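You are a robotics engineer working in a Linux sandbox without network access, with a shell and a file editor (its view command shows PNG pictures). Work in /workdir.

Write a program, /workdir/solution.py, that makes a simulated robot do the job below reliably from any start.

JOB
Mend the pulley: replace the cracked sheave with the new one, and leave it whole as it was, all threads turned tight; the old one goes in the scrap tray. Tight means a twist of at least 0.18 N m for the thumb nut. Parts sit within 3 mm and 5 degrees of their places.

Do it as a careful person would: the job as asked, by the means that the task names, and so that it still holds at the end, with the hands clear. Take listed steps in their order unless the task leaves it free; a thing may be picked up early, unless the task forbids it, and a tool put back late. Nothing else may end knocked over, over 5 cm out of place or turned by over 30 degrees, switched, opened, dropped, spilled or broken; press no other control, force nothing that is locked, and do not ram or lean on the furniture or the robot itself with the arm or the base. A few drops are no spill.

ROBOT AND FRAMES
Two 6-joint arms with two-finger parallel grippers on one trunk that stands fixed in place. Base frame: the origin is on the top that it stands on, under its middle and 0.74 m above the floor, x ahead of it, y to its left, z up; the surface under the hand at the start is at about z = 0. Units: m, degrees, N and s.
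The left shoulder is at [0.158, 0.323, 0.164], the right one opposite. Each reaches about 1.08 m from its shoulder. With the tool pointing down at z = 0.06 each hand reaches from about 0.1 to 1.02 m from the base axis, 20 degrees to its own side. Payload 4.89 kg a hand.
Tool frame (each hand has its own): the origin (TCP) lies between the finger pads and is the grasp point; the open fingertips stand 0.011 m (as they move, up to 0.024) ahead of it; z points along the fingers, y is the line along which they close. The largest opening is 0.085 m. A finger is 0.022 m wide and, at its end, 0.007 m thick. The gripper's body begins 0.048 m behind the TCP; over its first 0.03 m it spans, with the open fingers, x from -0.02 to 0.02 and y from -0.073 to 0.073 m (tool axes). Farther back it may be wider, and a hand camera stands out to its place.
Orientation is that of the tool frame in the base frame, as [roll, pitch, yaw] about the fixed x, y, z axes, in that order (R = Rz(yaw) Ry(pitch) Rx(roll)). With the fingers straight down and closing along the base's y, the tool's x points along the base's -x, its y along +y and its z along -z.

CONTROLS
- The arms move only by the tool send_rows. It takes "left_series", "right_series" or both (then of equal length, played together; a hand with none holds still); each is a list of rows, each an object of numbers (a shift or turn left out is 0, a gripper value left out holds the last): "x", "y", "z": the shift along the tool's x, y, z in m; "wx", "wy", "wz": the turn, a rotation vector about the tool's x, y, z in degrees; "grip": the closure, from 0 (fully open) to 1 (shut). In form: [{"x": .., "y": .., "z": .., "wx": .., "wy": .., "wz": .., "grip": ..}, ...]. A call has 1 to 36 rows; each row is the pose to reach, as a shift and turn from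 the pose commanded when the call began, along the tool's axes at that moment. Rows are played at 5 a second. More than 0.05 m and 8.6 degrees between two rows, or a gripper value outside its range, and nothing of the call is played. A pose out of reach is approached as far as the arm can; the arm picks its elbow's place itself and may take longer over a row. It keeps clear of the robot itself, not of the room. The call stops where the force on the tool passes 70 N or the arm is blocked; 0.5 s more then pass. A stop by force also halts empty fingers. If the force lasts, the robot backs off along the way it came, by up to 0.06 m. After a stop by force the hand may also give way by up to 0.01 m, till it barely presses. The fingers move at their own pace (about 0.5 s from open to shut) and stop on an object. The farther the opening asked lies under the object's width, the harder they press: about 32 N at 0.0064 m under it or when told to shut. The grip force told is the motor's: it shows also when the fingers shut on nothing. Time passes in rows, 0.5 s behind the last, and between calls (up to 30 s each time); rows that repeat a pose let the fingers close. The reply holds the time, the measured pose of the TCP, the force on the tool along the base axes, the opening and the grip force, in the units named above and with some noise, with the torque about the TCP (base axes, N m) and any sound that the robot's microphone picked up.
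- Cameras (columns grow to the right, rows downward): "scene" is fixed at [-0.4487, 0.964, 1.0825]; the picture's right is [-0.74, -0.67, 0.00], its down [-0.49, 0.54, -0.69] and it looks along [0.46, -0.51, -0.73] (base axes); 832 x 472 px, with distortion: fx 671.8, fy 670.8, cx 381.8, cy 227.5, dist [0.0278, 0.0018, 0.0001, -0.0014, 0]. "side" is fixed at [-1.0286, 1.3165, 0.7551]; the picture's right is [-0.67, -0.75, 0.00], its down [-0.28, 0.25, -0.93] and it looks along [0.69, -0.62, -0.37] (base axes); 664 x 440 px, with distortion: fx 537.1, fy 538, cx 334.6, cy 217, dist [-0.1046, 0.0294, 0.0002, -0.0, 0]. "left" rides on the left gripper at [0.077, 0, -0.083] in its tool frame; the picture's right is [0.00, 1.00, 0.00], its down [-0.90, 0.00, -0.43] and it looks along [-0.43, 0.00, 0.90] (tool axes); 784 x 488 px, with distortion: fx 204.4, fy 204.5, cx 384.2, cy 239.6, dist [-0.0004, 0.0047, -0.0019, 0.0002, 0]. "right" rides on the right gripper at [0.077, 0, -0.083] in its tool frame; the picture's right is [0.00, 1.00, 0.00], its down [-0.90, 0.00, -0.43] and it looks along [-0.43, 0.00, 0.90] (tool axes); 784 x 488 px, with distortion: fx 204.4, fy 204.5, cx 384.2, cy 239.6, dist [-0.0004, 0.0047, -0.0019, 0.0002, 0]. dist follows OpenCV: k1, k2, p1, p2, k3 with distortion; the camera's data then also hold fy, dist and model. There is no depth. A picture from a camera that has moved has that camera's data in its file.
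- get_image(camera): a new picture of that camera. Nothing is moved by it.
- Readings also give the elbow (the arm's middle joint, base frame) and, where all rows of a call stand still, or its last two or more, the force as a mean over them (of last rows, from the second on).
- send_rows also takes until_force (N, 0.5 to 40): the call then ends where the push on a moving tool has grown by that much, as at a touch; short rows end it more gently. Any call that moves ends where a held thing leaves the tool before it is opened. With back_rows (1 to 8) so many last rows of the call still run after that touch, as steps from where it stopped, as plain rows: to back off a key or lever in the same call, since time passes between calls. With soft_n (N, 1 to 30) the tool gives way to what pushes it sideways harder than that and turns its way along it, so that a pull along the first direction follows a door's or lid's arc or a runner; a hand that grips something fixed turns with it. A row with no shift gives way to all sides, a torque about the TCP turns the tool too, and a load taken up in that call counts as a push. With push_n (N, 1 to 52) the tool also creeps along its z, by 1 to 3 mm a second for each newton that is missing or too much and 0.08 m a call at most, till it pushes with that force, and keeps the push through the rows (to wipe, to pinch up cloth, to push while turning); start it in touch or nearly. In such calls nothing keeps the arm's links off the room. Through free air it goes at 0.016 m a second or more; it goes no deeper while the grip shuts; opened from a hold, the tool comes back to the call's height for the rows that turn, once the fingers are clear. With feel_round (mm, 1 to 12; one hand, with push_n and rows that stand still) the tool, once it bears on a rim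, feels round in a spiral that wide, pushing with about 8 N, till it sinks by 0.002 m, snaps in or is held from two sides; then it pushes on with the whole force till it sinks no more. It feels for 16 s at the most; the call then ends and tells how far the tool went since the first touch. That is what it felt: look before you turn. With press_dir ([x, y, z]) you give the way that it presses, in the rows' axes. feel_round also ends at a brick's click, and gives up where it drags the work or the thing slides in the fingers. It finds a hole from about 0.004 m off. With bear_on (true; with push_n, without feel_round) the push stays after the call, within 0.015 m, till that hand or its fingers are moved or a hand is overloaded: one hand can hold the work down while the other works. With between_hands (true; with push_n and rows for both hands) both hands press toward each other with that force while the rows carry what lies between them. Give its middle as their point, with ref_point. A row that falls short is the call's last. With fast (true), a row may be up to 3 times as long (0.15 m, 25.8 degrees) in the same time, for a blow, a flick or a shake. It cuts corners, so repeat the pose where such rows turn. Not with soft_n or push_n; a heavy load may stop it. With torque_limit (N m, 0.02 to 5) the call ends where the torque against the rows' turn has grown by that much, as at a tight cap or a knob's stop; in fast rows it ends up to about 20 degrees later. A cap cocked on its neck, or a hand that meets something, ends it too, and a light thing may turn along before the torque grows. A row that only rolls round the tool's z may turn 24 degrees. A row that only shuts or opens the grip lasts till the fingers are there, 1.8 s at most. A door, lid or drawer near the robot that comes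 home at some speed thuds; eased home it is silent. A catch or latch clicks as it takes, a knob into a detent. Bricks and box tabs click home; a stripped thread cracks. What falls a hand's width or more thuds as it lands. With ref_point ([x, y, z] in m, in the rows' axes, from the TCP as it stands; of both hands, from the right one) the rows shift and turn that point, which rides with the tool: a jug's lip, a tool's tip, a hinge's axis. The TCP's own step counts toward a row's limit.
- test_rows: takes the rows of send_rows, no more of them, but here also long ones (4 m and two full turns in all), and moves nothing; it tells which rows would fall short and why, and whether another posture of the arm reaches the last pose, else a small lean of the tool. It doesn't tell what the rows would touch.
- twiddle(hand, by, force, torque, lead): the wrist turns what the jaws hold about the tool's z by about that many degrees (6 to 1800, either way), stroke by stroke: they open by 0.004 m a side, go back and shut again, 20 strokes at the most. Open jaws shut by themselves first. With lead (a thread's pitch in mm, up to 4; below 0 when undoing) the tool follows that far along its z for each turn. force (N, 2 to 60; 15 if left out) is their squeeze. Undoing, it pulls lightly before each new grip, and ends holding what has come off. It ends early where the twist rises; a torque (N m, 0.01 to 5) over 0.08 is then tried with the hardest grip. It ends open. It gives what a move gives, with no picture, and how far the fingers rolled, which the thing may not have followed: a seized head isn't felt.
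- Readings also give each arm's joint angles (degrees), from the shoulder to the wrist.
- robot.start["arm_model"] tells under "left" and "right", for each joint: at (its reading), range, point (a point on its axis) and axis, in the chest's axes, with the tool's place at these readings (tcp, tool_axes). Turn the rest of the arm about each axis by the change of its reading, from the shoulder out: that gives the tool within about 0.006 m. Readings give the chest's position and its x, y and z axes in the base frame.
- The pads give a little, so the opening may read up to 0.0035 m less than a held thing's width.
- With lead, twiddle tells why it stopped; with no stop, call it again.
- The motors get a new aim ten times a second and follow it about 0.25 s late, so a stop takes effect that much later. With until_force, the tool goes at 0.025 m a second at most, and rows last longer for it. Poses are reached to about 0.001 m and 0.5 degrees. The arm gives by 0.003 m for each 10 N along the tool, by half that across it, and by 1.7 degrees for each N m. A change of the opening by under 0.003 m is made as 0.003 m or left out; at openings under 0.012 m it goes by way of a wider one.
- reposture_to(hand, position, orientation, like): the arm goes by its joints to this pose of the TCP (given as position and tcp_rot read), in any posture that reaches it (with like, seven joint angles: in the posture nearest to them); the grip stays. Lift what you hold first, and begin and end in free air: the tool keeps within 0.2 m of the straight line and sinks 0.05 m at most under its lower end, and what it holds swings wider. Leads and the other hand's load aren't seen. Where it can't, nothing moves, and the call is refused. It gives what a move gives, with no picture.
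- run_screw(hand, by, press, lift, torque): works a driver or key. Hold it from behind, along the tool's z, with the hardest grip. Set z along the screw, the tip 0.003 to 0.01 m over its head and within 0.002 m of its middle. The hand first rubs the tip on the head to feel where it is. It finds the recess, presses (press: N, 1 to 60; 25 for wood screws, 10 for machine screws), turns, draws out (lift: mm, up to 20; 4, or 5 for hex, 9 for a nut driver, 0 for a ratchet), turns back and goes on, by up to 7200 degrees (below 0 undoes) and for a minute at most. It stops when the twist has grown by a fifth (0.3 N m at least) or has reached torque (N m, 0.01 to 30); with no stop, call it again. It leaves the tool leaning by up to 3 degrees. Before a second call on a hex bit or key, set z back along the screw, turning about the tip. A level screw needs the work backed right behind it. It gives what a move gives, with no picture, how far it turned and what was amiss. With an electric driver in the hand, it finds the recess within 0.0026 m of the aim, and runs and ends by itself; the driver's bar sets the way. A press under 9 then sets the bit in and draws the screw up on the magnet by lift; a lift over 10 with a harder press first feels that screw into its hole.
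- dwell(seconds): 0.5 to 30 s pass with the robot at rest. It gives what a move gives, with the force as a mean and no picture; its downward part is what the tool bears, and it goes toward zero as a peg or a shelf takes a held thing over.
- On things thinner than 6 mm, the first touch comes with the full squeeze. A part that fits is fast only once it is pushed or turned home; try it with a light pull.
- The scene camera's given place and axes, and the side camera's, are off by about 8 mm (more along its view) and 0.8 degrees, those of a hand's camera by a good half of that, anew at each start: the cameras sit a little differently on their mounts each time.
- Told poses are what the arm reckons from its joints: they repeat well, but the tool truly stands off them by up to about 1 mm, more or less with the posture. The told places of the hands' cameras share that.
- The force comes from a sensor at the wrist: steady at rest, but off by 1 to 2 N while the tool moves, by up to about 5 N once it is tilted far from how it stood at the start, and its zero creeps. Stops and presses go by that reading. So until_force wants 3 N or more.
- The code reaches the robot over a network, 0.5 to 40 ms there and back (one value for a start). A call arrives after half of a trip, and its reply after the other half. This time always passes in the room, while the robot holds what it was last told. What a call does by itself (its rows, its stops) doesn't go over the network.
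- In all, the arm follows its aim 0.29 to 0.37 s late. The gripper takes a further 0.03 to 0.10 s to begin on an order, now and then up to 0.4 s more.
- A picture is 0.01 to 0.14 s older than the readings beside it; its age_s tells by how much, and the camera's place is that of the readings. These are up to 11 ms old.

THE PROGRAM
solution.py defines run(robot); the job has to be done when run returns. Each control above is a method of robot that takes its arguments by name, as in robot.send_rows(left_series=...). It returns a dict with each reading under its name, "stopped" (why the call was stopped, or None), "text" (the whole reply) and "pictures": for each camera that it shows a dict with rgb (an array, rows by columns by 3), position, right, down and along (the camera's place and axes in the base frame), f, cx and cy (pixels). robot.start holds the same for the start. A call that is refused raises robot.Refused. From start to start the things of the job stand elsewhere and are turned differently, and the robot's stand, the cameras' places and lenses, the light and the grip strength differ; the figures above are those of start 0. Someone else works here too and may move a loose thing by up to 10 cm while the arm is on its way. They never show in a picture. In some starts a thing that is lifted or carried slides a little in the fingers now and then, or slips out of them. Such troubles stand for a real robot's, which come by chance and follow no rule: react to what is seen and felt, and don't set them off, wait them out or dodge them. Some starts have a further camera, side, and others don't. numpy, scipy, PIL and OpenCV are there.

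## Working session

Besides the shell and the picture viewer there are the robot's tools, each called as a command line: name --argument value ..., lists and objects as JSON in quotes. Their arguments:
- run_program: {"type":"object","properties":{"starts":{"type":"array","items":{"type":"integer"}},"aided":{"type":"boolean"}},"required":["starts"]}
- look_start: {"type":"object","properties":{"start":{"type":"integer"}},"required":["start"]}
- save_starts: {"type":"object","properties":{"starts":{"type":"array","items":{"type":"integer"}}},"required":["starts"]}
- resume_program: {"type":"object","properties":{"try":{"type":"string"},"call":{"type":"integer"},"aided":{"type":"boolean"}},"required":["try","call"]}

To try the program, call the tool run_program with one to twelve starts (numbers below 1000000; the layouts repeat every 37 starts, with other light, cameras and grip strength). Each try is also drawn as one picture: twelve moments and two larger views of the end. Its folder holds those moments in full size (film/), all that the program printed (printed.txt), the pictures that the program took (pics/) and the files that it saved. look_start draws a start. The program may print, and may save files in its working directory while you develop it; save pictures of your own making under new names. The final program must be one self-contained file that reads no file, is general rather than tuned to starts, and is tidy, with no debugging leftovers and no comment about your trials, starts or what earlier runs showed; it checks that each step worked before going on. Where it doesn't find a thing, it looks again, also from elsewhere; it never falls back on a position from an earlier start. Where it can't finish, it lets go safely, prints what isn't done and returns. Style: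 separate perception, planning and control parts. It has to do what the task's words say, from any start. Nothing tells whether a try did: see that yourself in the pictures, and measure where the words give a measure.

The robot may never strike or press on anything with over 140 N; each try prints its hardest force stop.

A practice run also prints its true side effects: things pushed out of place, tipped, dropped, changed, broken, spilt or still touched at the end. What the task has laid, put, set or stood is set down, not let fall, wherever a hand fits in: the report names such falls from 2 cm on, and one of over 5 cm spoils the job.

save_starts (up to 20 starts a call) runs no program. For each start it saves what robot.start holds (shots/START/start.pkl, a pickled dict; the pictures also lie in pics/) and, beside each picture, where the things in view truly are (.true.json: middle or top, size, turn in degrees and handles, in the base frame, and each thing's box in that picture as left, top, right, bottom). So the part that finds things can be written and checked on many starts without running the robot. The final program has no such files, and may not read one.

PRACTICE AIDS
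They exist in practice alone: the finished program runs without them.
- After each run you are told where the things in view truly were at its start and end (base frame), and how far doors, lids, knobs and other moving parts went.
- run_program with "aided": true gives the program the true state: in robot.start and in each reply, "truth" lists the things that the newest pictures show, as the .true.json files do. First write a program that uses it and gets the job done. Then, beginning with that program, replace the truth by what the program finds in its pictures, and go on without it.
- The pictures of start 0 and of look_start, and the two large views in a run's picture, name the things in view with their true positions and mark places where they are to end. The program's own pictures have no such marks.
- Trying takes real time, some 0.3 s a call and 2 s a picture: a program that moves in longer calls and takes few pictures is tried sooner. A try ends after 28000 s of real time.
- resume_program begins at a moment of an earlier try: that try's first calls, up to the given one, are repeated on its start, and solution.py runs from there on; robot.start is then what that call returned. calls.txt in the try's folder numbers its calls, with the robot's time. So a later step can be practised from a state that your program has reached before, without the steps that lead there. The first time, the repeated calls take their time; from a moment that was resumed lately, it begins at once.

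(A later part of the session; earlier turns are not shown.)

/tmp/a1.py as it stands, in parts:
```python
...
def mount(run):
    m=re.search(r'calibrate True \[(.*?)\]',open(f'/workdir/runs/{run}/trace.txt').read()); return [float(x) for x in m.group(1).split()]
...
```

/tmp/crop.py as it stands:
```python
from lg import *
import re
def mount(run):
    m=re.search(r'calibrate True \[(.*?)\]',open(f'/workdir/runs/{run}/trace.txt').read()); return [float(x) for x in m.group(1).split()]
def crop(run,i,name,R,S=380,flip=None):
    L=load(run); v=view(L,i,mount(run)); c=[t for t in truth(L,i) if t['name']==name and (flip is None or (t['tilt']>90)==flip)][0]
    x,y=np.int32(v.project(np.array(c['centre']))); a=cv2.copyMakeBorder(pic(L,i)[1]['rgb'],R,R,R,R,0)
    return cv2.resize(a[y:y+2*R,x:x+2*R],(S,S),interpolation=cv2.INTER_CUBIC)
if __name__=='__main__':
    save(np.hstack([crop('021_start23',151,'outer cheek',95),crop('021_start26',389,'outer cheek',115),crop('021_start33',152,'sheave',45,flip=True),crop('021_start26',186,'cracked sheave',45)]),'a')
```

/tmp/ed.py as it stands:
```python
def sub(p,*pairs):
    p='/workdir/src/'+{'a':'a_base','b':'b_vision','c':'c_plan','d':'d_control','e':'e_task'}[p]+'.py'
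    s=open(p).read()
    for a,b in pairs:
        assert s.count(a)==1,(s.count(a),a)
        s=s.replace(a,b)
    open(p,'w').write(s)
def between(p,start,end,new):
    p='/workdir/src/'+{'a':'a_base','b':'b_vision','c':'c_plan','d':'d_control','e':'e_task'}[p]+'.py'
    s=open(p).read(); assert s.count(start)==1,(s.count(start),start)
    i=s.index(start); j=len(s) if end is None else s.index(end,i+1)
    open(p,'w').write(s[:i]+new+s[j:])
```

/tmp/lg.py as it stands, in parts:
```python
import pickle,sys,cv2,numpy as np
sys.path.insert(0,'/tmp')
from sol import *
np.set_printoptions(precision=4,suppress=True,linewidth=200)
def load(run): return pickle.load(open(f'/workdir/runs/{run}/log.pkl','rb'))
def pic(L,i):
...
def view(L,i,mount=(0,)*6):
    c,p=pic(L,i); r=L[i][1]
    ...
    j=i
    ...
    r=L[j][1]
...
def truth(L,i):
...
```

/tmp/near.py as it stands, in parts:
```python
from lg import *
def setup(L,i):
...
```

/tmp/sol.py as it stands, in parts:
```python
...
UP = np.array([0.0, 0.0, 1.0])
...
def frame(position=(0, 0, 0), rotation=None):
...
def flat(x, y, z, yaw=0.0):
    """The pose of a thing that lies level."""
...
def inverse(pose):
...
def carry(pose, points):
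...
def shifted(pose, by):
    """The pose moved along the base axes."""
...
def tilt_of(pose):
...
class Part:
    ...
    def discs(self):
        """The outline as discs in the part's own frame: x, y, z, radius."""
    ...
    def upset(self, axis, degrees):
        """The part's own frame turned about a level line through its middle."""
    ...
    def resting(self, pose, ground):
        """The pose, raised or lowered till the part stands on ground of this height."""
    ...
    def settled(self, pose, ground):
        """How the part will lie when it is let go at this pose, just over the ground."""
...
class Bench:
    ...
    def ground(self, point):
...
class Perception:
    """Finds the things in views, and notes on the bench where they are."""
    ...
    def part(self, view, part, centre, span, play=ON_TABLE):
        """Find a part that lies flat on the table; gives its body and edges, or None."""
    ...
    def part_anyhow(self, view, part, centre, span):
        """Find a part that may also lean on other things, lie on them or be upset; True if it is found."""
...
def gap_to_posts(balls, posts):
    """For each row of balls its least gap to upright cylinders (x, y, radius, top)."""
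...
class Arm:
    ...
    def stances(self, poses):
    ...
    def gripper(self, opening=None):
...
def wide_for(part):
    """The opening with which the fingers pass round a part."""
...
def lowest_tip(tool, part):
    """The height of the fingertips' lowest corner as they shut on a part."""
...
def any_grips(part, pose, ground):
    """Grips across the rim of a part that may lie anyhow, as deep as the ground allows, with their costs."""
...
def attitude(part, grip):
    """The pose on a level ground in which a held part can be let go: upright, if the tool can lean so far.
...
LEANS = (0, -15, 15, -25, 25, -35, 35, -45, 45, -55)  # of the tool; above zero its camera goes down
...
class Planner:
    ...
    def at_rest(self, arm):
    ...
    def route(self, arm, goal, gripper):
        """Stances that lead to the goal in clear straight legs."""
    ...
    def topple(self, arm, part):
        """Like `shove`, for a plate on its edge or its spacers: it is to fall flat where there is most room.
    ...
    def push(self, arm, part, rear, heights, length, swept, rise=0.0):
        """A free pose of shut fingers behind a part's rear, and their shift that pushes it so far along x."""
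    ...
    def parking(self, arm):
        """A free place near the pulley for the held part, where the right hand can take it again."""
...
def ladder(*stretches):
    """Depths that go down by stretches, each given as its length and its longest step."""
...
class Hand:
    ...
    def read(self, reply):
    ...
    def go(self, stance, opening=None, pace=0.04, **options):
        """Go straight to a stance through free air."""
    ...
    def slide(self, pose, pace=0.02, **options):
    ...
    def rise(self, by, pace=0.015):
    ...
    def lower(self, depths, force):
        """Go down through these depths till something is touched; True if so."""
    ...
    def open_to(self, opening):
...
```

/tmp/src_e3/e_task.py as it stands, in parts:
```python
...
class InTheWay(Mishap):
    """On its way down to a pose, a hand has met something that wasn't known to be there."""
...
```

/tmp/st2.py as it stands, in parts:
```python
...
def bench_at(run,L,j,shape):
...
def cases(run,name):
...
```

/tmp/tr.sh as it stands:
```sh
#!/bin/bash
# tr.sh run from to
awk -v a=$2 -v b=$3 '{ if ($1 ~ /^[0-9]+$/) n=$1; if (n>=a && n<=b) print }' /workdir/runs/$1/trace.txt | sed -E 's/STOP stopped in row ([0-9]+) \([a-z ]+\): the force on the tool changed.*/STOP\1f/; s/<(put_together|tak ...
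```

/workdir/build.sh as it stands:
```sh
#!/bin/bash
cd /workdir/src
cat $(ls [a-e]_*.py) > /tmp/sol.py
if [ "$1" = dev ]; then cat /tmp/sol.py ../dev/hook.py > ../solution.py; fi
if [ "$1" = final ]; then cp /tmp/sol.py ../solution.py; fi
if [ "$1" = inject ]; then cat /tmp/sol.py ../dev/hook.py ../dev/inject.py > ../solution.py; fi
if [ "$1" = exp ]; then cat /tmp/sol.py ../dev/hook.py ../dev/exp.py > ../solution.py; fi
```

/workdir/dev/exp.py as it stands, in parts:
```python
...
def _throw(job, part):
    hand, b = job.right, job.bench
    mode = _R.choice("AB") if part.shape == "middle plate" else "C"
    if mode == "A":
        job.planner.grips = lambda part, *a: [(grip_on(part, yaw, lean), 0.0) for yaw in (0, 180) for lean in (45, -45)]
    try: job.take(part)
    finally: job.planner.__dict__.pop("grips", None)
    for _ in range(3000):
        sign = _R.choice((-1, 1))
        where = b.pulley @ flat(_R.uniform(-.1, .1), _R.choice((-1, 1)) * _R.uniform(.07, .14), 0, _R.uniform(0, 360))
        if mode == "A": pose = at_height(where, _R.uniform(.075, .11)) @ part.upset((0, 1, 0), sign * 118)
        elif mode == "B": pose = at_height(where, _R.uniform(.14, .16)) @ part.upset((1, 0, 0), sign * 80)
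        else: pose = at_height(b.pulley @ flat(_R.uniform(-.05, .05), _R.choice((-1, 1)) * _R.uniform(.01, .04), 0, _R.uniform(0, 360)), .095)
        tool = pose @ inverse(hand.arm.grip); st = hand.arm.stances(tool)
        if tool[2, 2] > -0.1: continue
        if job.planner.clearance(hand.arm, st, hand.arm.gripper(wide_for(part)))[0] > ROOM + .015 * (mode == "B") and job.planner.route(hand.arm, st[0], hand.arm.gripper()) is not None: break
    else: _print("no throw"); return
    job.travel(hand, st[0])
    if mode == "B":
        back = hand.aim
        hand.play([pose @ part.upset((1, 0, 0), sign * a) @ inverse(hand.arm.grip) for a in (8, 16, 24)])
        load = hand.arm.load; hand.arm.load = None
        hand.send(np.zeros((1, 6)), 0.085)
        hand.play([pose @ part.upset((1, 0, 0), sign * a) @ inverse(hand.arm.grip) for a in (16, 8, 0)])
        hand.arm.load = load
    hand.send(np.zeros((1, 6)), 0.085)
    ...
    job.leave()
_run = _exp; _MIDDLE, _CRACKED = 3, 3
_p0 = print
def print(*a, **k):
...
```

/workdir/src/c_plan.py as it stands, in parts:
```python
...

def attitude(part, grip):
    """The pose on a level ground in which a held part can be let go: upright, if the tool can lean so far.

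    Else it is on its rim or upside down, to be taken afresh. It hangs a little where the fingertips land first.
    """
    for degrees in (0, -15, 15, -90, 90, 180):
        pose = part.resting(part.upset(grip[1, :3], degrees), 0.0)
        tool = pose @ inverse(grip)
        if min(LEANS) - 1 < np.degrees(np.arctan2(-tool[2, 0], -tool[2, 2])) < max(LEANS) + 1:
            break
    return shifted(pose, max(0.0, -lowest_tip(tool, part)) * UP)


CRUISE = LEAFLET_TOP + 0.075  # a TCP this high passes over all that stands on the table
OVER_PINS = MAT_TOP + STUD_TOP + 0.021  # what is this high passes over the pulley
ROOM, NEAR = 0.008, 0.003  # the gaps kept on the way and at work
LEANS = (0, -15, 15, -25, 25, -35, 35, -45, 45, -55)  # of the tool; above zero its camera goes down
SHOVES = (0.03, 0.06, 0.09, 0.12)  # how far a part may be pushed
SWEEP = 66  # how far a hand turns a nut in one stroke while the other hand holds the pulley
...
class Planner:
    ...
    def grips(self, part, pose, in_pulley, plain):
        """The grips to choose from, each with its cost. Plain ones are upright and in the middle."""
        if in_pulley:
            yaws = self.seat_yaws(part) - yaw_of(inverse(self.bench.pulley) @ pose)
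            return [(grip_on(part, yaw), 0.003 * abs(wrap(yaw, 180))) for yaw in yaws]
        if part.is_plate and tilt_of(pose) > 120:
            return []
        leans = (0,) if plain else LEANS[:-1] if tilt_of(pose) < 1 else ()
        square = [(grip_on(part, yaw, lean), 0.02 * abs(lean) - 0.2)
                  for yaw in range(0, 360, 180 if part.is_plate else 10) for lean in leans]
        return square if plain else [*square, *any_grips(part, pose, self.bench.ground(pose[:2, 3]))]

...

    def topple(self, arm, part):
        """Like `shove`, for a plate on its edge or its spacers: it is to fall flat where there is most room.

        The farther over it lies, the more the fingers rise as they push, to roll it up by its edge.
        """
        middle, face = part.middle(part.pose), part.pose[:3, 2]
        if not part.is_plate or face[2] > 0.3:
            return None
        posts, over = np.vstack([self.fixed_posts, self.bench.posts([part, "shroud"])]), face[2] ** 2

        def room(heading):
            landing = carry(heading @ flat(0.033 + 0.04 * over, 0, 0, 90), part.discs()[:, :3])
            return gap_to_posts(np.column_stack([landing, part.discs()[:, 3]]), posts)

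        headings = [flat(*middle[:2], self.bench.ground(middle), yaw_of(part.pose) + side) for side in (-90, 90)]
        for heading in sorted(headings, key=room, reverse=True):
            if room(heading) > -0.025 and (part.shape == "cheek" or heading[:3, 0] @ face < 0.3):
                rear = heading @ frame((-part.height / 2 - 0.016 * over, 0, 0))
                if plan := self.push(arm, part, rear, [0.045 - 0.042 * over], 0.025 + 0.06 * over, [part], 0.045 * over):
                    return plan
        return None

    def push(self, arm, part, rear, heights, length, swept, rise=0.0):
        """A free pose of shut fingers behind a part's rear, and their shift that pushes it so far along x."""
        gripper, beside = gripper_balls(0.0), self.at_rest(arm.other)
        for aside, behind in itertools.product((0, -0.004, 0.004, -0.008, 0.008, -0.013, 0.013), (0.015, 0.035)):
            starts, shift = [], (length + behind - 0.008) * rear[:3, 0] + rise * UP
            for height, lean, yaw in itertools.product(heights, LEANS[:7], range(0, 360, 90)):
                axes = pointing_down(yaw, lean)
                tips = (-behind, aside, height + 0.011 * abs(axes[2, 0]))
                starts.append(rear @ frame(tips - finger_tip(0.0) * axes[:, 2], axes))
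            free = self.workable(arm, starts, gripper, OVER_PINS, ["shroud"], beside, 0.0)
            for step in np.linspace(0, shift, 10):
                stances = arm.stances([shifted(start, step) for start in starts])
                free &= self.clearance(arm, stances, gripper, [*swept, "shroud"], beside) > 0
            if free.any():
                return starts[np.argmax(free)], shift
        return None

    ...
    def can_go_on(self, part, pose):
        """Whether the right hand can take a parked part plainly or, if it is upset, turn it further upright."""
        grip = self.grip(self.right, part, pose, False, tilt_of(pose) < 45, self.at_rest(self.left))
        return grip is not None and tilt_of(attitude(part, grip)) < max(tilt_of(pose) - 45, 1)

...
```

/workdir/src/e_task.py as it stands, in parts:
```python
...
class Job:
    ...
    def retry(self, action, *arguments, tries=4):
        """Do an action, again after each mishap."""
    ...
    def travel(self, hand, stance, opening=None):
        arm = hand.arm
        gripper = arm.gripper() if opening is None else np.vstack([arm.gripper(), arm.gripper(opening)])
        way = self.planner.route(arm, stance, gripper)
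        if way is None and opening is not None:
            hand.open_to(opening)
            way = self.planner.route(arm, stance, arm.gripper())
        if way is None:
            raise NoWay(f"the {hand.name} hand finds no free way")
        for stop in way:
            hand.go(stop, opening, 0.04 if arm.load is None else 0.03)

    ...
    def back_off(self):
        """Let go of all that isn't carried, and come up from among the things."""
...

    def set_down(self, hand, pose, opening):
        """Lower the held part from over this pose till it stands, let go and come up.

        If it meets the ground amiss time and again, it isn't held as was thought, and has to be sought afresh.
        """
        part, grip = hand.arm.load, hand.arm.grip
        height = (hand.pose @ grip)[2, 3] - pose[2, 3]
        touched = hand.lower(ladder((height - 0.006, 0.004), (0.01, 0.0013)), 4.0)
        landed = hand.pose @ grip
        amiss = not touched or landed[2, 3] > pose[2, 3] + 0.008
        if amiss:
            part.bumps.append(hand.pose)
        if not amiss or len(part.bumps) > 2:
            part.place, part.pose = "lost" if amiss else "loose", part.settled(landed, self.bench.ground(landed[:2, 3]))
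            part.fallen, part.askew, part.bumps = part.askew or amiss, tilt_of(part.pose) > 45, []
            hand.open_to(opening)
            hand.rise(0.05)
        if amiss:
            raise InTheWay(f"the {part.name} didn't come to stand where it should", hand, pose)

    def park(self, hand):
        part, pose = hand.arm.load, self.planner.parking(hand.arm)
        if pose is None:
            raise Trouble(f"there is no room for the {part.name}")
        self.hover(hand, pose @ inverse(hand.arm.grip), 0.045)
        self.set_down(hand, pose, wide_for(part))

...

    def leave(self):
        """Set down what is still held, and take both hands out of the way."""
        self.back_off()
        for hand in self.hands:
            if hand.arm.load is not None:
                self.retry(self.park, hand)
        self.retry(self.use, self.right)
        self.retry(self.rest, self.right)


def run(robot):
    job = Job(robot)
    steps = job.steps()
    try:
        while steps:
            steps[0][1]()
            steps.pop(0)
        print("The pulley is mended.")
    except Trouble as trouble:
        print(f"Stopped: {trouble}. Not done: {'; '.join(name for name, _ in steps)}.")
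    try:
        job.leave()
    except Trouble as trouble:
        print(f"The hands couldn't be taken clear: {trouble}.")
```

```bash
cd /tmp; cat > e27.py <<'E'
from ed import *
between('c','    def topple(self','    def push(self','''    def topple(self, arm, part):
        """Like `shove`, for a plate that stands on its edge: it is to fall flat where there is most room.

        That is the right way up, unless it leans on its spacers already.
        """
        middle, face = part.middle(part.pose), part.pose[:3, 2]
        if not part.is_plate or not -0.9 < face[2] < 0.3:
            return None
        posts, half_over = np.vstack([self.fixed_posts, self.bench.posts([part, "shroud"])]), bool(face[2] < -0.3)

        def room(heading):
            landing = carry(heading @ flat(0.01 if half_over else 0.033, 0, 0, 90), part.discs()[:, :3])
            return gap_to_posts(np.column_stack([landing, part.discs()[:, 3]]), posts)

        forward = flat(*middle[:2], self.bench.ground(middle), np.degrees(np.arctan2(face[1], face[0])))
        backward = forward @ flat(0, 0, 0, 180)
        heading = max([backward, forward] if part.shape == "cheek" else [forward if half_over else backward], key=room)
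        if room(heading) < -0.025:
            return None
        height, length = (0.03, 0.035) if half_over else (0.045, 0.025)
        return self.push(arm, part, heading @ frame((-part.height / 2, 0, 0)), [height], length, [part])

''')
between('c','def attitude(','CRUISE = ','''def attitude(part, grip):
    """The pose on a level ground in which a held part can be let go: upright, if the tool can lean so far.

    Else a plate is stood on an end, to tip over upright, and a round part on its rim or upside down,
    to be taken afresh. It hangs a little where the fingertips land first.
    """
    for degrees in (0, -15, 15, *((-ON_END, ON_END) if part.is_plate else (-90, 90)), 180):
        pose = part.resting(part.upset(grip[1, :3], degrees), 0.0)
        tool, more = pose @ inverse(grip), 26 if abs(degrees) == ON_END else 1
        if min(LEANS) - more < np.degrees(np.arctan2(-tool[2, 0], -tool[2, 2])) < max(LEANS) + more:
            break
    return shifted(pose, max(0.0, -lowest_tip(tool, part)) * UP)


''')
sub('c',
('''    def push(self, arm, part, rear, heights, length, swept, rise=0.0):''','''    def push(self, arm, part, rear, heights, length, swept):'''),
('''(length + behind - 0.008) * rear[:3, 0] + rise * UP''','''(length + behind - 0.008) * rear[:3, 0]'''),
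('''        if part.is_plate and tilt_of(pose) > 120:
            return []
''','''        if part.is_plate and tilt_of(pose) > 120:
            turning = [(grip, 0.0 if plain else cost) for grip, cost in any_grips(part, pose, self.bench.ground(pose[:2, 3]))]
            return [(grip, cost) for grip, cost in turning if (attitude(part, grip) @ inverse(grip))[2, 3] > 0.07]
'''),
('''SHOVES = (''','''ON_END = 68  # the tilt from which a plate that is stood on an end tips over upright
SHOVES = ('''),
('''        grip = self.grip(self.right, part, pose, False, tilt_of(pose) < 45, self.at_rest(self.left))
''','''        if part.is_plate and tilt_of(pose) > 45:
            return True
        grip = self.grip(self.right, part, pose, False, tilt_of(pose) < 45, self.at_rest(self.left))
'''),
)
sub('c',('''            turning = [(grip, 0.0 if plain else cost) for grip, cost in any_grips(part, pose, self.bench.ground(pose[:2, 3]))]
            return [(grip, cost) for grip, cost in turning if (attitude(part, grip) @ inverse(grip))[2, 3] > 0.07]
''','''            # To be stood on an end, it has to be held by the other.
            return [(grip, cost) for grip, cost in any_grips(part, pose, self.bench.ground(pose[:2, 3]))
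                    if (attitude(part, grip) @ inverse(grip))[2, 3] > 0.075]
'''))
sub('e',('''            hand.open_to(opening)
            hand.rise(0.05)
''','''            hand.open_to(opening)
            if part.is_plate and part.askew:
                hand.slide(hand.aim @ frame(-0.04 * UP), 0.005)
            hand.rise(0.05)
'''))
E
python e27.py; cd /workdir; python - <<'E'
s=open('dev/exp.py').read()
s=s.replace('''    finally: job.planner.__dict__.pop("grips", None)
''','''    finally: job.planner.__dict__.pop("grips", None)
    if hand.arm.load is None: return
''').replace('''for a in (8, 16, 24)])''','''for a in (7, 14, 21)])''').replace('for a in (16, 8, 0)])','for a in (14, 7, 0)])').replace('_MIDDLE, _CRACKED = 3, 3','_MIDDLE, _CRACKED = 2, 3').replace('_R.choice("AB")','_R.choice("AAB")')
open('dev/exp.py','w').write(s)
E
./build.sh exp; cd /tmp; cat > up.py <<'E'
from st2 import *
from near import setup
for run in sys.argv[1:]:
    L=load(run); n=0
    for j,was in cases(run,'middle plate'):
        b,p,t=bench_at(run,L,j,'middle plate')
        if p is None or t['tilt']<120 or was!='True' or (n:=n+1)%3!=1 or n>12: continue
        k=j
        while 'left_position' not in L[k][1]: k-=1
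        l,r,pl=setup(L,k); pl.bench=b; l.arm.stance=l.arm.rest
        if not Perception(b).part_anyhow(view(L,j,mount(run)),p,p.pose[:2,3],.12): continue
        p.place='loose'; out=[]
        for h in (r,l):
            t0=time.time(); g=pl.grip(h.arm,p,p.pose,False,False,pl.at_rest(h.arm.other))
            if g is None: out.append((h.name,None,'topple',pl.topple(h.arm,p) is not None)); continue
            tool=p.pose@inverse(g); h.arm.load,h.arm.grip=p,g; p.place='hand'; st=h.arm.stance; h.arm.stance=h.arm.stances(shifted(tool,.05*UP))[0]
            if h is l: r.arm.stance=r.arm.rest
            pk=pl.parking(h.arm); way=None if pk is None else pl.route(h.arm,h.arm.stances(shifted(pk@inverse(g),.045*UP))[0],h.arm.gripper())
            out.append((h.name,round(np.degrees(np.arctan2(-tool[2,0],-tool[2,2]))),None if pk is None else (np.round(pk[:3,3],2).tolist(),round(tilt_of(pk))),way is not None,round(time.time()-t0)))
            h.arm.load=h.arm.grip=None; p.place='loose'; h.arm.stance=st; break
        print(run,j,np.round(t['centre'],2),t['tilt'],out,flush=True)
E
python up.py 029_start9 029_start14 029_start20 029_start26 027_start1 027_start30
```

```text
029_start9 164 [0.44 0.21 0.01] 176 [('right', None, 'topple', False), ('left', None, 'topple', False)]
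029_start14 176 [0.2  0.07 0.02] 173 [('right', -45, ([0.08, 0.12, 0.06], 68), True, 0)]
029_start14 203 [ 0.16 -0.08  0.01] 178 [('right', None, 'topple', False), ('left', 35, ([0.08, 0.13, 0.06], 68), True, 0)]
029_start14 228 [ 0.14 -0.07  0.01] 178 [('right', None, 'topple', False), ('left', None, 'topple', False)]
029_start14 256 [ 0.11 -0.04  0.01] 178 [('right', None, 'topple', False), ('left', None, 'topple', False)]
029_start20 194 [0.16 0.06 0.02] 171 [('right', 45, ([0.16, -0.04, 0.06], 68), True, 0)]
029_start20 219 [ 0.14 -0.04  0.02] 137 [('right', None, 'topple', True), ('left', None, 'topple', True)]
029_start20 256 [ 0.1  -0.08  0.02] 137 [('right', None, 'topple', False), ('left', None, 'topple', True)]
029_start26 195 [0.3  0.   0.02] 180 [('right', -45, ([0.11, 0.18, 0.06], 68), True, 0)]
029_start26 254 [ 0.11 -0.14  0.01] 180 [('right', -55, ([0.08, 0.17, 0.06], 68), True, 0)]
029_start26 296 [ 0.1  -0.12  0.01] 180 [('right', -55, ([0.09, 0.17, 0.06], 68), True, 0)]
029_start26 330 [ 0.1  -0.12  0.01] 180 [('right', -55, ([0.08, 0.17, 0.06], 68), True, 0)]
027_start1 188 [0.21 0.05 0.02] 130 [('right', None, 'topple', True), ('left', None, 'topple', True)]
027_start1 217 [ 0.21 -0.07  0.02] 137 [('right', None, 'topple', True), ('left', None, 'topple', True)]
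027_start1 241 [ 0.21 -0.14  0.02] 137 [('right', None, 'topple', True), ('left', None, 'topple', True)]
027_start30 206 [0.24 0.14 0.01] 174 [('right', None, 'topple', False), ('left', None, 'topple', False)]
027_start30 219 [0.21 0.02 0.02] 178 [('right', 35, None, False, 6)]
```

run_program --starts '[3,9,14,20,26,33]' --aided true

```text
start 3: the program ran to its end; ended at 540 s after 266 calls; force stops 0; side effects: none; picture: runs/030_start3/film.png
truly, at the start (base frame, m): pulley shell middle [0.323, 0.181, 0.037], turned -130.0 degrees; sheave middle [0.248, 0.43, 0.007], turned -39.0 degrees; middle plate middle [0.309, 0.165, 0.039], turned -130.0 degrees; sheave middle [0.309, 0.165, 0.043], turned -130.0 degrees; outer cheek middle [0.309, 0.165, 0.055], turned -130.0 degrees; thumb nut middle [0.339, 0.2, 0.066], turned -130.0 degrees; thumb nut middle [0.28, 0.13, 0.066], turned -130.0 degrees; cracked sheave middle [0.309, 0.165, 0.019], turned -130.0 degrees; scrap top [0.317, -0.14, 0.004], turned -90.0 degrees; leaflet middle [0.541, 0.036, 0.133], turned -95.0 degrees; scrap tray middle [0.317, -0.14, 0.015], turned -90.0 degrees
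truly, at the end (base frame, m): 
173 middle pl ok tilt 0
183 middle pl ok tilt 0
196 lower she take(7/174) ok tilt 174
224 lower she take(25/25) ok tilt 25
248 lower she take(21/159) ok tilt 159

start 9: the program ran to its end; ended at 481 s after 244 calls; force stops 0; side effects: none; picture: runs/030_start9/film.png
truly, at the start (base frame, m): pulley shell middle [0.292, 0.18, 0.037], turned -79.0 degrees; sheave middle [0.384, 0.408, 0.007], turned 136.0 degrees; middle plate middle [0.296, 0.159, 0.039], turned -79.0 degrees; sheave middle [0.296, 0.159, 0.043], turned -79.0 degrees; outer cheek middle [0.296, 0.159, 0.055], turned -79.0 degrees; thumb nut middle [0.287, 0.205, 0.066], turned -79.0 degrees; thumb nut middle [0.305, 0.114, 0.066], turned -79.0 degrees; cracked sheave middle [0.296, 0.159, 0.019], turned -79.0 degrees; scrap top [0.317, -0.14, 0.004], turned -90.0 degrees; leaflet middle [0.573, 0.238, 0.133], turned -99.0 degrees; scrap tray middle [0.317, -0.14, 0.015], turned -90.0 degrees
truly, at the end (base frame, m): pulley shell middle [0.292, 0.18, 0.037], turned -78.0 degrees; sheave middle [0.384, 0.408, 0.007], turned 136.0 degrees; middle plate middle [0.158, 0.026, 0.012], turned -87.0 degrees; sheave middle [0.372, 0.241, 0.01], turned -109.0 degrees; outer cheek middle [0.154, 0.191, 0.005], turned -80.0 degrees; thumb nut middle [0.228, 0.117, 0.01], turned -48.0 degrees; thumb nut middle [0.372, 0.168, 0.01], turned -62.0 degrees; cracked sheave middle [0.253, 0.023, 0.01], turned 164.0 degrees; scrap top [0.317, -0.14, 0.004], turned -90.0 degrees; scrap tray middle [0.317, -0.14, 0.015], turned -90.0 degrees
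153 middle pl take(4/4) ok tilt 4
172 middle pl ok tilt 0
182 lower she take(5/175) ok tilt 175
206 lower she take(16/164) ok tilt 164
228 lower she take(7/6) ok tilt 6

start 14: the program ran to its end; ended at 690 s after 334 calls; force stops 0; side effects: none; picture: runs/030_start14/film.png
truly, at the start (base frame, m): pulley shell middle [0.262, 0.035, 0.037], turned -106.0 degrees; sheave middle [0.252, 0.344, 0.007], turned 164.0 degrees; middle plate middle [0.256, 0.015, 0.039], turned -106.0 degrees; sheave middle [0.256, 0.015, 0.043], turned -106.0 degrees; outer cheek middle [0.256, 0.015, 0.055], turned -106.0 degrees; thumb nut middle [0.269, 0.059, 0.066], turned -106.0 degrees; thumb nut middle [0.243, -0.029, 0.066], turned -106.0 degrees; cracked sheave middle [0.256, 0.015, 0.019], turned -106.0 degrees; scrap top [0.267, -0.19, 0.004], turned -90.0 degrees; leaflet middle [0.501, 0.111, 0.133], turned -84.0 degrees; scrap tray middle [0.267, -0.19, 0.015], turned -90.0 degrees
truly, at the end (base frame, m): pulley shell middle [0.263, 0.034, 0.037], turned -106.0 degrees; sheave middle [0.336, -0.024, 0.01], turned 105.0 degrees; middle plate middle [0.108, 0.132, 0.012], turned 90.0 degrees; sheave middle [0.324, 0.169, 0.01], turned -106.0 degrees; outer cheek middle [0.228, 0.192, 0.008], turned -107.0 degrees; thumb nut middle [0.192, 0.084, 0.01], turned -86.0 degrees; thumb nut middle [0.181, 0.024, 0.01], turned -88.0 degrees; cracked sheave middle [0.108, -0.096, 0.007], turned -115.0 degrees; scrap top [0.267, -0.19, 0.004], turned -90.0 degrees; scrap tray middle [0.267, -0.19, 0.015], turned -90.0 degrees; leaflet middle [0.501, 0.111, 0.133], turned -84.0 degrees
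172 middle pl take(179/180) take(0/0) ok tilt 0
228 middle pl take(177/180) take(0/0) ok tilt 0
266 lower she take(15/16) ok tilt 16
290 lower she take(22/159) ok tilt 159
316 lower she take(19/19) ok tilt 19

start 20: the program ran to its end; ended at 584 s after 284 calls; force stops 0; side effects: none; picture: runs/030_start20/film.png
truly, at the start (base frame, m): pulley shell middle [0.314, 0.094, 0.037], turned -132.0 degrees; sheave middle [0.376, 0.48, 0.007], turned 66.0 degrees; middle plate middle [0.3, 0.079, 0.039], turned -132.0 degrees; sheave middle [0.3, 0.079, 0.043], turned -132.0 degrees; outer cheek middle [0.3, 0.079, 0.055], turned -132.0 degrees; thumb nut middle [0.331, 0.113, 0.066], turned -132.0 degrees; thumb nut middle [0.269, 0.045, 0.066], turned -132.0 degrees; cracked sheave middle [0.3, 0.079, 0.019], turned -132.0 degrees; scrap top [0.317, -0.14, 0.004], turned -90.0 degrees; leaflet middle [0.609, 0.274, 0.133], turned -91.0 degrees; scrap tray middle [0.317, -0.14, 0.015], turned -90.0 degrees
truly, at the end (base frame, m): pulley shell middle [0.313, 0.094, 0.037], turned -131.0 degrees; sheave middle [0.361, 0.007, 0.01], turned 70.0 degrees; middle plate middle [0.132, 0.169, 0.012], turned -152.0 degrees; sheave middle [0.168, 0.083, 0.007], turned -133.0 degrees; outer cheek middle [0.312, 0.215, 0.008], turned -132.0 degrees; thumb nut middle [0.399, 0.081, 0.01], turned -123.0 degrees; thumb nut middle [0.24, 0.132, 0.01], turned -144.0 degrees; cracked sheave middle [0.168, -0.011, 0.007], turned 10.0 degrees; scrap top [0.317, -0.14, 0.004], turned -90.0 degrees; scrap tray middle [0.317, -0.14, 0.015], turned -90.0 degrees
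166 middle pl take(16/16) ok tilt 16
188 middle pl take(178/180) take(0/1) ok tilt 1
223 lower she take(23/154) ok tilt 154
245 lower she take(19/19) ok tilt 19
266 lower she take(13/167) ok tilt 167

start 26: the program ran to its end; ended at 581 s after 260 calls; force stops 0; side effects: none; picture: runs/030_start26/film.png
truly, at the start (base frame, m): pulley shell middle [0.285, 0.187, 0.037], turned -128.0 degrees; sheave middle [0.307, 0.365, 0.007], turned -159.0 degrees; middle plate middle [0.272, 0.17, 0.039], turned -128.0 degrees; sheave middle [0.272, 0.17, 0.043], turned -128.0 degrees; outer cheek middle [0.272, 0.17, 0.055], turned -128.0 degrees; thumb nut middle [0.3, 0.207, 0.066], turned -128.0 degrees; thumb nut middle [0.243, 0.134, 0.066], turned -128.0 degrees; cracked sheave middle [0.272, 0.17, 0.019], turned -128.0 degrees; scrap top [0.267, -0.19, 0.004], turned -90.0 degrees; leaflet middle [0.525, 0.008, 0.133], turned -95.0 degrees; scrap tray middle [0.267, -0.19, 0.015], turned -90.0 degrees
truly, at the end (base frame, m): pulley shell middle [0.285, 0.188, 0.037], turned -127.0 degrees; sheave middle [0.204, 0.228, 0.01], turned -128.0 degrees; middle plate middle [0.086, 0.18, 0.012], turned -1.0 degrees; sheave middle [0.276, 0.313, 0.009], turned -127.0 degrees; outer cheek middle [0.252, 0.013, 0.008], turned 180.0 degrees; thumb nut middle [0.301, 0.084, 0.01], turned -138.0 degrees; thumb nut middle [0.336, 0.132, 0.01], turned -141.0 degrees; cracked sheave middle [0.272, 0.172, 0.019], turned -127.0 degrees; scrap top [0.267, -0.189, 0.004], turned -90.0 degrees; scrap tray middle [0.267, -0.189, 0.015], turned -90.0 degrees; leaflet middle [0.525, 0.008, 0.133], turned -95.0 degrees
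Mishap: the middle plate isn't where it was seen.
Mishap: the middle plate didn't come to stand where it should.
167 middle pl take(178/180) take(0/0) ok tilt 0
Mishap: the right hand finds no free way.
Mishap: the right hand finds no free way.
Mishap: the right hand finds no free way.
Mishap: the right hand finds no free way.
Mishap: the right hand finds no free way.
Mishap: the right hand finds no free way.
238 middle pl take(179/180) FAIL the right hand finds no free way tilt 180

start 33: the program ran to its end; ended at 572 s after 286 calls; force stops 0; side effects: none; picture: runs/030_start33/film.png
truly, at the start (base frame, m): pulley shell middle [0.324, 0.184, 0.037], turned -86.0 degrees; sheave middle [0.306, 0.429, 0.007], turned -17.0 degrees; middle plate middle [0.326, 0.163, 0.039], turned -86.0 degrees; sheave middle [0.326, 0.163, 0.043], turned -86.0 degrees; outer cheek middle [0.326, 0.163, 0.055], turned -86.0 degrees; thumb nut middle [0.323, 0.209, 0.066], turned -86.0 degrees; thumb nut middle [0.329, 0.117, 0.066], turned -86.0 degrees; cracked sheave middle [0.326, 0.163, 0.019], turned -86.0 degrees; scrap top [0.317, -0.14, 0.004], turned -90.0 degrees; leaflet middle [0.56, 0.155, 0.133], turned -96.0 degrees; scrap tray middle [0.317, -0.14, 0.015], turned -90.0 degrees
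truly, at the end (base frame, m): pulley shell middle [0.325, 0.184, 0.037], turned -85.0 degrees; sheave middle [0.25, 0.078, 0.01], turned -79.0 degrees; middle plate middle [0.154, -0.001, 0.012], turned 90.0 degrees; sheave middle [0.383, 0.301, 0.01], turned -85.0 degrees; outer cheek middle [0.152, 0.166, 0.005], turned -83.0 degrees; thumb nut middle [0.408, 0.166, 0.01], turned -65.0 degrees; thumb nut middle [0.251, 0.168, 0.01], turned -67.0 degrees; cracked sheave middle [0.251, 0.288, 0.01], turned 20.0 degrees; scrap top [0.32, -0.113, 0.004], turned -93.0 degrees; scrap tray middle [0.32, -0.113, 0.015], turned -93.0 degrees
Mishap: a move of the right hand was refused: row 1 steps farther than a row can; nothing moved.
166 middle pl take(0/3) take(8/9) ok tilt 9
199 middle pl take(179/180) take(5/5) ok tilt 5
232 lower she take(2/5) ok tilt 5
256 lower she ok tilt 180
269 lower she take(20/22) ok tilt 22
```

```bash
cd /tmp; cat > mv.py <<'E'
from lg import *
run,name=sys.argv[1:3]; L=load(run); last=None
for i in range(len(L)):
    try: T=truth(L,i)
    except Exception: continue
    t=[t for t in T if t['name']==name]
    if t:
        c=np.array(t[0]['centre'])
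        if last is not None and np.linalg.norm(c-last[1])>.003: print(last[0],last[1],'->',i,c)
        last=i,c
E
python mv.py 030_start33 'scrap tray'; grep -n "no free way" /workdir/runs/030_start26/trace.txt | head -2; bash /tmp/tr.sh 030_start26 246 260 150; bash /tmp/tr.sh 030_start33 166 184 130 | grep -v "^ "
```

```text
162 [ 0.317 -0.14   0.015] -> 163 [ 0.321 -0.129  0.027]
163 [ 0.321 -0.129  0.027] -> 164 [ 0.321 -0.124  0.015]
164 [ 0.321 -0.124  0.015] -> 165 [ 0.32  -0.113  0.015]
352:## Mishap: the right hand finds no free way.
354:## Mishap: the right hand finds no free way.
246 r shut_on<grasp<take<take 1 t539 [0.1407,0.1295,0.0305] q7 -7.2 F [1.51,-1.74,1.22] Tz -0.16 op 0.0559  
247 r go<slide<rise<take 6 t541 [0.1406,0.1295,0.0754] q7 -7.2 F [1.4,-1.6,-0.2] Tz -0.22 op 0.0559  
248 r go<travel<hover<park 20 t546 [0.0865,0.1808,0.1255] q7 -152.1 F [3.2,-2.5,-0.1] Tz -0.42 op 0.0559  
249 r lower<set_down<park<trial 18 t550 [0.0859,0.1809,0.0821] q7 -152.2 F [3.3,-2.7,2.1] Tz -0.43 op 0.0559 STOP17f
250 r open_to<set_down<park<trial 1 t551 [0.0859,0.1809,0.0821] q7 -152.2 F [3.41,-2.52,1.27] Tz -0.42 op 0.0745  
251 r go<slide<set_down<park 9 t554 [0.1231,0.1803,0.0962] q7 -154.5 F [3.1,-2.3,0.5] Tz -0.37 op 0.0745  
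252 r go<slide<rise<set_down 4 t555 [0.1232,0.1799,0.1466] q7 -154.5 F [3.5,-2.5,0.7] Tz -0.41 op 0.0745  
253 r open_to<travel<hover<reach_for 1 t557 [0.1233,0.18,0.1464] q7 -154.5 F [3.49,-2.4,0.84] Tz -0.41 op 0.0745  
## Mishap: the right hand finds no free way.
254 r open_to<travel<hover<reach_for 1 t560 [0.1233,0.18,0.1464] q7 -154.5 F [3.47,-2.37,0.82] Tz -0.39 op 0.0745  
## Mishap: the right hand finds no free way.
255 r open_to<travel<hover<reach_for 1 t564 [0.1233,0.18,0.1464] q7 -154.5 F [3.55,-2.37,0.85] Tz -0.4 op 0.0745  
## Mishap: the right hand finds no free way.
256 r open_to<travel<hover<reach_for 1 t567 [0.1233,0.18,0.1464] q7 -154.5 F [3.49,-2.36,0.86] Tz -0.41 op 0.0745  
## Mishap: the right hand finds no free way.
257 r open_to<travel<hover<reach_for 1 t570 [0.1233,0.18,0.1464] q7 -154.5 F [3.48,-2.41,0.93] Tz -0.4 op 0.0745  
## Mishap: the right hand finds no free way.
258 r open_to<travel<hover<reach_for 1 t574 [0.1233,0.18,0.1464] q7 -154.5 F [3.48,-2.42,1.01] Tz -0.39 op 0.0745  
## Mishap: the right hand finds no free way.
259 r go<travel<rest<leave 13 t578 [0.2588,-0.0489,0.2585] q7 -65.9 F [1.3,-0.5,0.6] Tz -0.07 op 0.0745  
260 r go<travel<rest<leave 12 t581 [0.3598,-0.2192,0.3412] q7 0.4 F [-0.2,0.2,-0.3] Tz -0.01 op 0.0745  
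166 r _throw<trial<_exp 1 t318 [0.2092,0.2138,0.1975] q7 -88.1 F [-1.94,-4.01,-6.62] Tz -0.26 op 0.0851  
## Mishap: the middle plate slipped from the fingers.
## Mishap: a move of the right hand was refused: row 1 steps farther than a row can; nothing moved.
167 r go<retreat<back_off<trial 1 t320 [0.2095,0.2141,0.1979] q7 -94.2 F [-2.3,-3.9,-6.4] Tz -0.3 op 0.0851  
168 r go<travel<view_of<inspect 18 t324 [0.1822,0.2416,0.1075] q7 -96.9 F [-0.5,0.0,0.0] Tz 0.01 op 0.0851  
169 PIC right look<view_of<inspect<find_part
170 r go<travel<hover<reach_for 8 t329 [0.1801,0.2697,0.0666] q7 -43.6 F [0.3,-0.6,-0.1] Tz 0.02 op 0.0745  
171 PIC right look<reach_for<take<take
172 r go<slide<come_down<take 1 t332 [0.181,0.2704,0.0662] q7 -44.3 F [-0.3,-1.1,-0.3] Tz 0.03 op 0.0745  
173 r lower<come_down<take<take 12 t335 [0.181,0.2701,0.0213] q7 -44.3 F [-0.1,-0.3,0.3] Tz 0.01 op 0.0745  
174 r shut_on<grasp<take<take 1 t337 [0.1814,0.2703,0.0233] q7 -44.4 F [0.24,-0.96,3.5] Tz 0.02 op 0.0563  
175 r go<slide<rise<take 6 t339 [0.1812,0.27,0.0665] q7 -44.5 F [-0.6,-0.4,-1.2] Tz 0.02 op 0.0563  
176 r go<travel<hover<park 8 t340 [0.1646,0.1169,0.0665] q7 -34.4 F [0.2,-0.4,-0.4] Tz 0.01 op 0.0 STOP stopped in row 6 (right ha
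## Mishap: the middle plate slipped from the fingers.
177 r open_to<back_off<trial<_exp 1 t341 [0.1647,0.117,0.0667] q7 -34.3 F [-0.33,-0.14,-0.27] Tz 0.01 op 0.012  
178 r go<travel<view_of<inspect 1 t343 [0.1631,0.1088,0.104] q7 -40.3 F [-0.6,-0.5,-0.4] Tz 0.0 op 0.0851  
179 PIC right look<view_of<inspect<find_part
180 r go<travel<look_round<find_part 13 t349 [0.1442,0.0754,0.1252] q7 -130.2 F [-0.4,-0.3,-0.7] Tz 0.01 op 0.0851  
181 PIC right look<look_round<find_part<trial
182 r go<travel<hover<reach_for 12 t355 [0.1826,0.1773,0.0708] q7 -45.6 F [-0.2,-0.3,0.8] Tz 0.0 op 0.0739  
183 PIC right look<reach_for<take<take
184 r go<slide<come_down<take 1 t359 [0.1834,0.1777,0.071] q7 -46.1 F [-0.1,-0.2,0.5] Tz 0.0 op 0.0739  
```

```bash
cd /tmp; bash /tmp/tr.sh 030_start33 161 165 150 | grep -v "^ "; cat > e28.py <<'E'
from ed import *
between('e','    def set_down(self','    def park(self','''    def let_go(self, hand, opening, steady):
        """Open the fingers round a part that stands on something, and come up.

        If it doesn't stand steadily, it has to be sought afresh.
        """
        part, landed = hand.arm.load, hand.pose @ hand.arm.grip
        tips_over = part.is_plate and tilt_of(landed) > 45
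        part.place = "loose" if steady and not tips_over else "lost"
        part.pose, part.bumps = part.settled(landed, self.bench.ground(landed[:2, 3])), []
        part.fallen, part.askew = part.askew or not steady, tilt_of(part.pose) > 45
        hand.open_to(opening)
        if tips_over:
            hand.slide(hand.aim @ frame(-0.04 * UP), 0.005)
        hand.rise(0.05)

    def set_down(self, hand, pose, opening):
        """Lower the held part from over this pose till it stands, and let go.

        If it meets the ground amiss time and again, it isn't held as was thought.
        """
        part, grip = hand.arm.load, hand.arm.grip
        height = (hand.pose @ grip)[2, 3] - pose[2, 3]
        touched = hand.lower(ladder((height - 0.006, 0.004), (0.01, 0.0013)), 4.0)
        if not touched or (hand.pose @ grip)[2, 3] > pose[2, 3] + 0.008:
            part.bumps.append(hand.pose)
            if len(part.bumps) > 2:
                self.let_go(hand, opening, False)
            raise InTheWay(f"the {part.name} didn't come to stand where it should", hand, pose)
        self.let_go(hand, opening, True)

''')
between('e','    def leave(self','def run(robot)','''    def put_away(self, hand):
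        """Set down what a hand still holds, if need be straight below it."""
        with suppress(Trouble):
            self.retry(lambda: hand.arm.load and self.park(hand))
        if hand.arm.load is not None:
            hand.lower(np.linspace(0, hand.pose[2, 3], 36), 4.0)
            self.let_go(hand, wide_for(hand.arm.load), False)

    def leave(self):
        """Let go of everything, and take both hands out of the way."""
        self.back_off()
        for hand in self.hands:
            self.put_away(hand)
        self.retry(self.use, self.right)
        self.retry(self.rest, self.right)


''')
E
python e28.py; cd /workdir; tail -22 src/e_task.py
```

```text
161 r go<slide<rise<take 6 t308 [0.1558,0.0008,0.0646] q7 -35.6 F [-0.2,-0.5,-0.8] Tz 0.01 op 0.056  
162 r go<travel<_throw<trial 17 t312 [0.2076,0.2201,0.17] q7 -98.5 F [-2.3,-4.3,-5.9] Tz -0.32 op 0.056  
163 r _throw<trial<_exp 3 t314 [0.2096,0.2209,0.1825] q7 -90.7 F [-3.0,-2.5,-11.1] Tz -0.39 op 0.056 STOP stopped in row 3 (right hand): the arm was b
164 r _throw<trial<_exp 1 t316 [0.2104,0.2122,0.1961] q7 -90.2 F [-1.84,-4.11,-6.31] Tz -0.23 op 0.0851  
165 r _throw<trial<_exp 3 t318 [0.2093,0.2138,0.1976] q7 -88.1 F [-2.2,-3.9,-6.7] Tz -0.29 op 0.0851 STOP stopped in row 3 (right hand): the arm was b
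        """Let go of everything, and take both hands out of the way."""
        self.back_off()
        for hand in self.hands:
            self.put_away(hand)
        self.retry(self.use, self.right)
        self.retry(self.rest, self.right)


def run(robot):
    job = Job(robot)
    steps = job.steps()
    try:
        while steps:
            steps[0][1]()
            steps.pop(0)
        print("The pulley is mended.")
    except Trouble as trouble:
        print(f"Stopped: {trouble}. Not done: {'; '.join(name for name, _ in steps)}.")
    try:
        job.leave()
    except Trouble as trouble:
        print(f"The hands couldn't be taken clear: {trouble}.")
```

```bash
cd /tmp; cat > e29.py <<'E'
from ed import *
sub('e',('''    except Trouble as trouble:
        print(f"Stopped: {trouble}.''','''    except Exception as trouble:  # whatever stops the job, the hands have to let go
        print(f"Stopped: {trouble}.'''))
E
python e29.py; cd /workdir; ./build.sh inject; rm -rf /tmp/src_e29; cp -r src /tmp/src_e29; python - <<'E'
import ast,collections,re
s=open('/tmp/sol.py').read(); t=ast.parse(s)
names=collections.Counter(re.findall(r'[A-Za-z_]\w*',s))
defs=[n.name for n in ast.walk(t) if isinstance(n,(ast.FunctionDef,ast.ClassDef))]+[x.id for n in ast.walk(t) if isinstance(n,ast.Assign) for tt in n.targets for x in ast.walk(tt) if isinstance(x,ast.Name)]
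print('once:',sorted({d for d in defs if names[d]<2})); print('long lines',sum(len(l)>130 for l in s.split('\n')), len(s.split('\n')))
E
bash /tmp/allmock.sh | awk '{print $1,$2}' | tr '\n' ';'; grep -h "Mis\|FAIL" /tmp/m0.txt /tmp/m1.txt | cut -c1-200; sed -n 1,62p src/c_plan.py
```

```text
once: []
long lines 1 2433
0 ok;1 ok;2 ok;3 ok;4 ok;5 ok;6 ok;7 ok;8 ok;9 ok;10 ok;11 ok;12 ok;13 ok;14 ok;15 ok;16 ok;17 ok;18 ok;19 ok;20 ok;21 ok;22 ok;23 ok;24 ok;25 ok;26 ok;27 ok;28 ok;29 ok;30 ok;31 ok;32 ok;33 ok;34 ok;35 ok;36 ok;

# ======================================================================================
# Planning
# ======================================================================================

def beads(start, end, radius, count):
    """Balls along a line, each as x, y, z, radius."""
    points = np.linspace(*np.broadcast_arrays(start, end), count, axis=-2)
    return np.concatenate([points, np.full((*points.shape[:-1], 1), radius)], -1)


def gap_to_balls(balls, others):
    """For each row of balls its least gap to the others, which may differ from row to row."""
    a, b = balls[..., :3], np.swapaxes(others[..., :3], -1, -2)
    squares = (a * a).sum(-1, keepdims=True) + (b * b).sum(-2, keepdims=True) - 2 * a @ b
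    return ((np.sqrt(np.maximum(squares, 0)) - others[..., None, :, 3]).min(-1) - balls[..., 3]).min(-1)


def gap_to_posts(balls, posts):
    """For each row of balls its least gap to upright cylinders (x, y, radius, top)."""
    aside = np.hypot(balls[..., :1] - posts[:, 0], balls[..., 1:2] - posts[:, 1]) - posts[:, 2]
    above = balls[..., 2:3] - posts[:, 3]
    gaps = np.where((aside > 0) & (above > 0), np.hypot(aside, above), np.maximum(aside, above))
    return (gaps.min(-1) - balls[..., 3]).min(-1)


def gripper_balls(opening, load=None, grip=None):
    """The bulk of a gripper, its camera and what it holds, in the tool's frame."""
    tip = finger_tip(opening)
    balls = [(0, 0, -0.09, 0.042), (-0.035, 0, -0.1, 0.028), (0.08, 0, -0.09, 0.026), (0.05, 0, -0.11, 0.025)]
    for side in (-1, 1):
        balls += [(0, side * (0.035 + 0.2 * opening), -0.06, 0.022), (0, side * (opening / 2 + 0.012), tip - 0.045, 0.018)]
        balls += [(x, side * (opening / 2 + 0.004), tip - back, 0.006) for x in (-0.006, 0.006) for back in (0.006, 0.02)]
    if load is not None:
        rim, _ = outline(0, PLATE_HALF * load.is_plate, load.width / 2 - 0.004, 0.016)
        balls += [(*point, 0.004) for point in carry(grip, rim + 0.004 * UP)]
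    return np.array(balls)


Posture = namedtuple("Posture", "tool joints slack trunk forearm wrist")


class Arm:
    """An arm's kinematics and bulk, with how it now stands and what it holds.

    A stance is the TCP's place, x and y of the tool's z axis, and the last joint's angle.
    `grip` is the pose of the held part in the tool's frame, and `caution` a further gap to
    be kept from the robot itself.
    """

    UPPER, FORE, OFFSET, LINK, TOOL = 0.425, 0.392, 0.134, 0.1, 0.242
    # The robot keeps other links this much further from each ball of a trunk.
    KEPT_OFF = np.outer([0.016] * 4 + [0.024] * 19, (0, 0, 0, 1))
    LOWEST = np.array([-168, -90, 22, -60, 25, -170])
    HIGHEST = np.array([168, 107, 162, 267, 155, 170])

    def __init__(self, name, start):
        self.name, self.side = name, 1 if name == "right" else -1
        self.shoulder = np.add(start["chest position"], start["arm_model"][name]["point"][0])
        aside = (0.3, 0.2) if name == "right" else (-0.1, 0.41)
        self.rest = np.array([*(self.shoulder[:2] + aside), CRUISE, 0, 0, 0])
```

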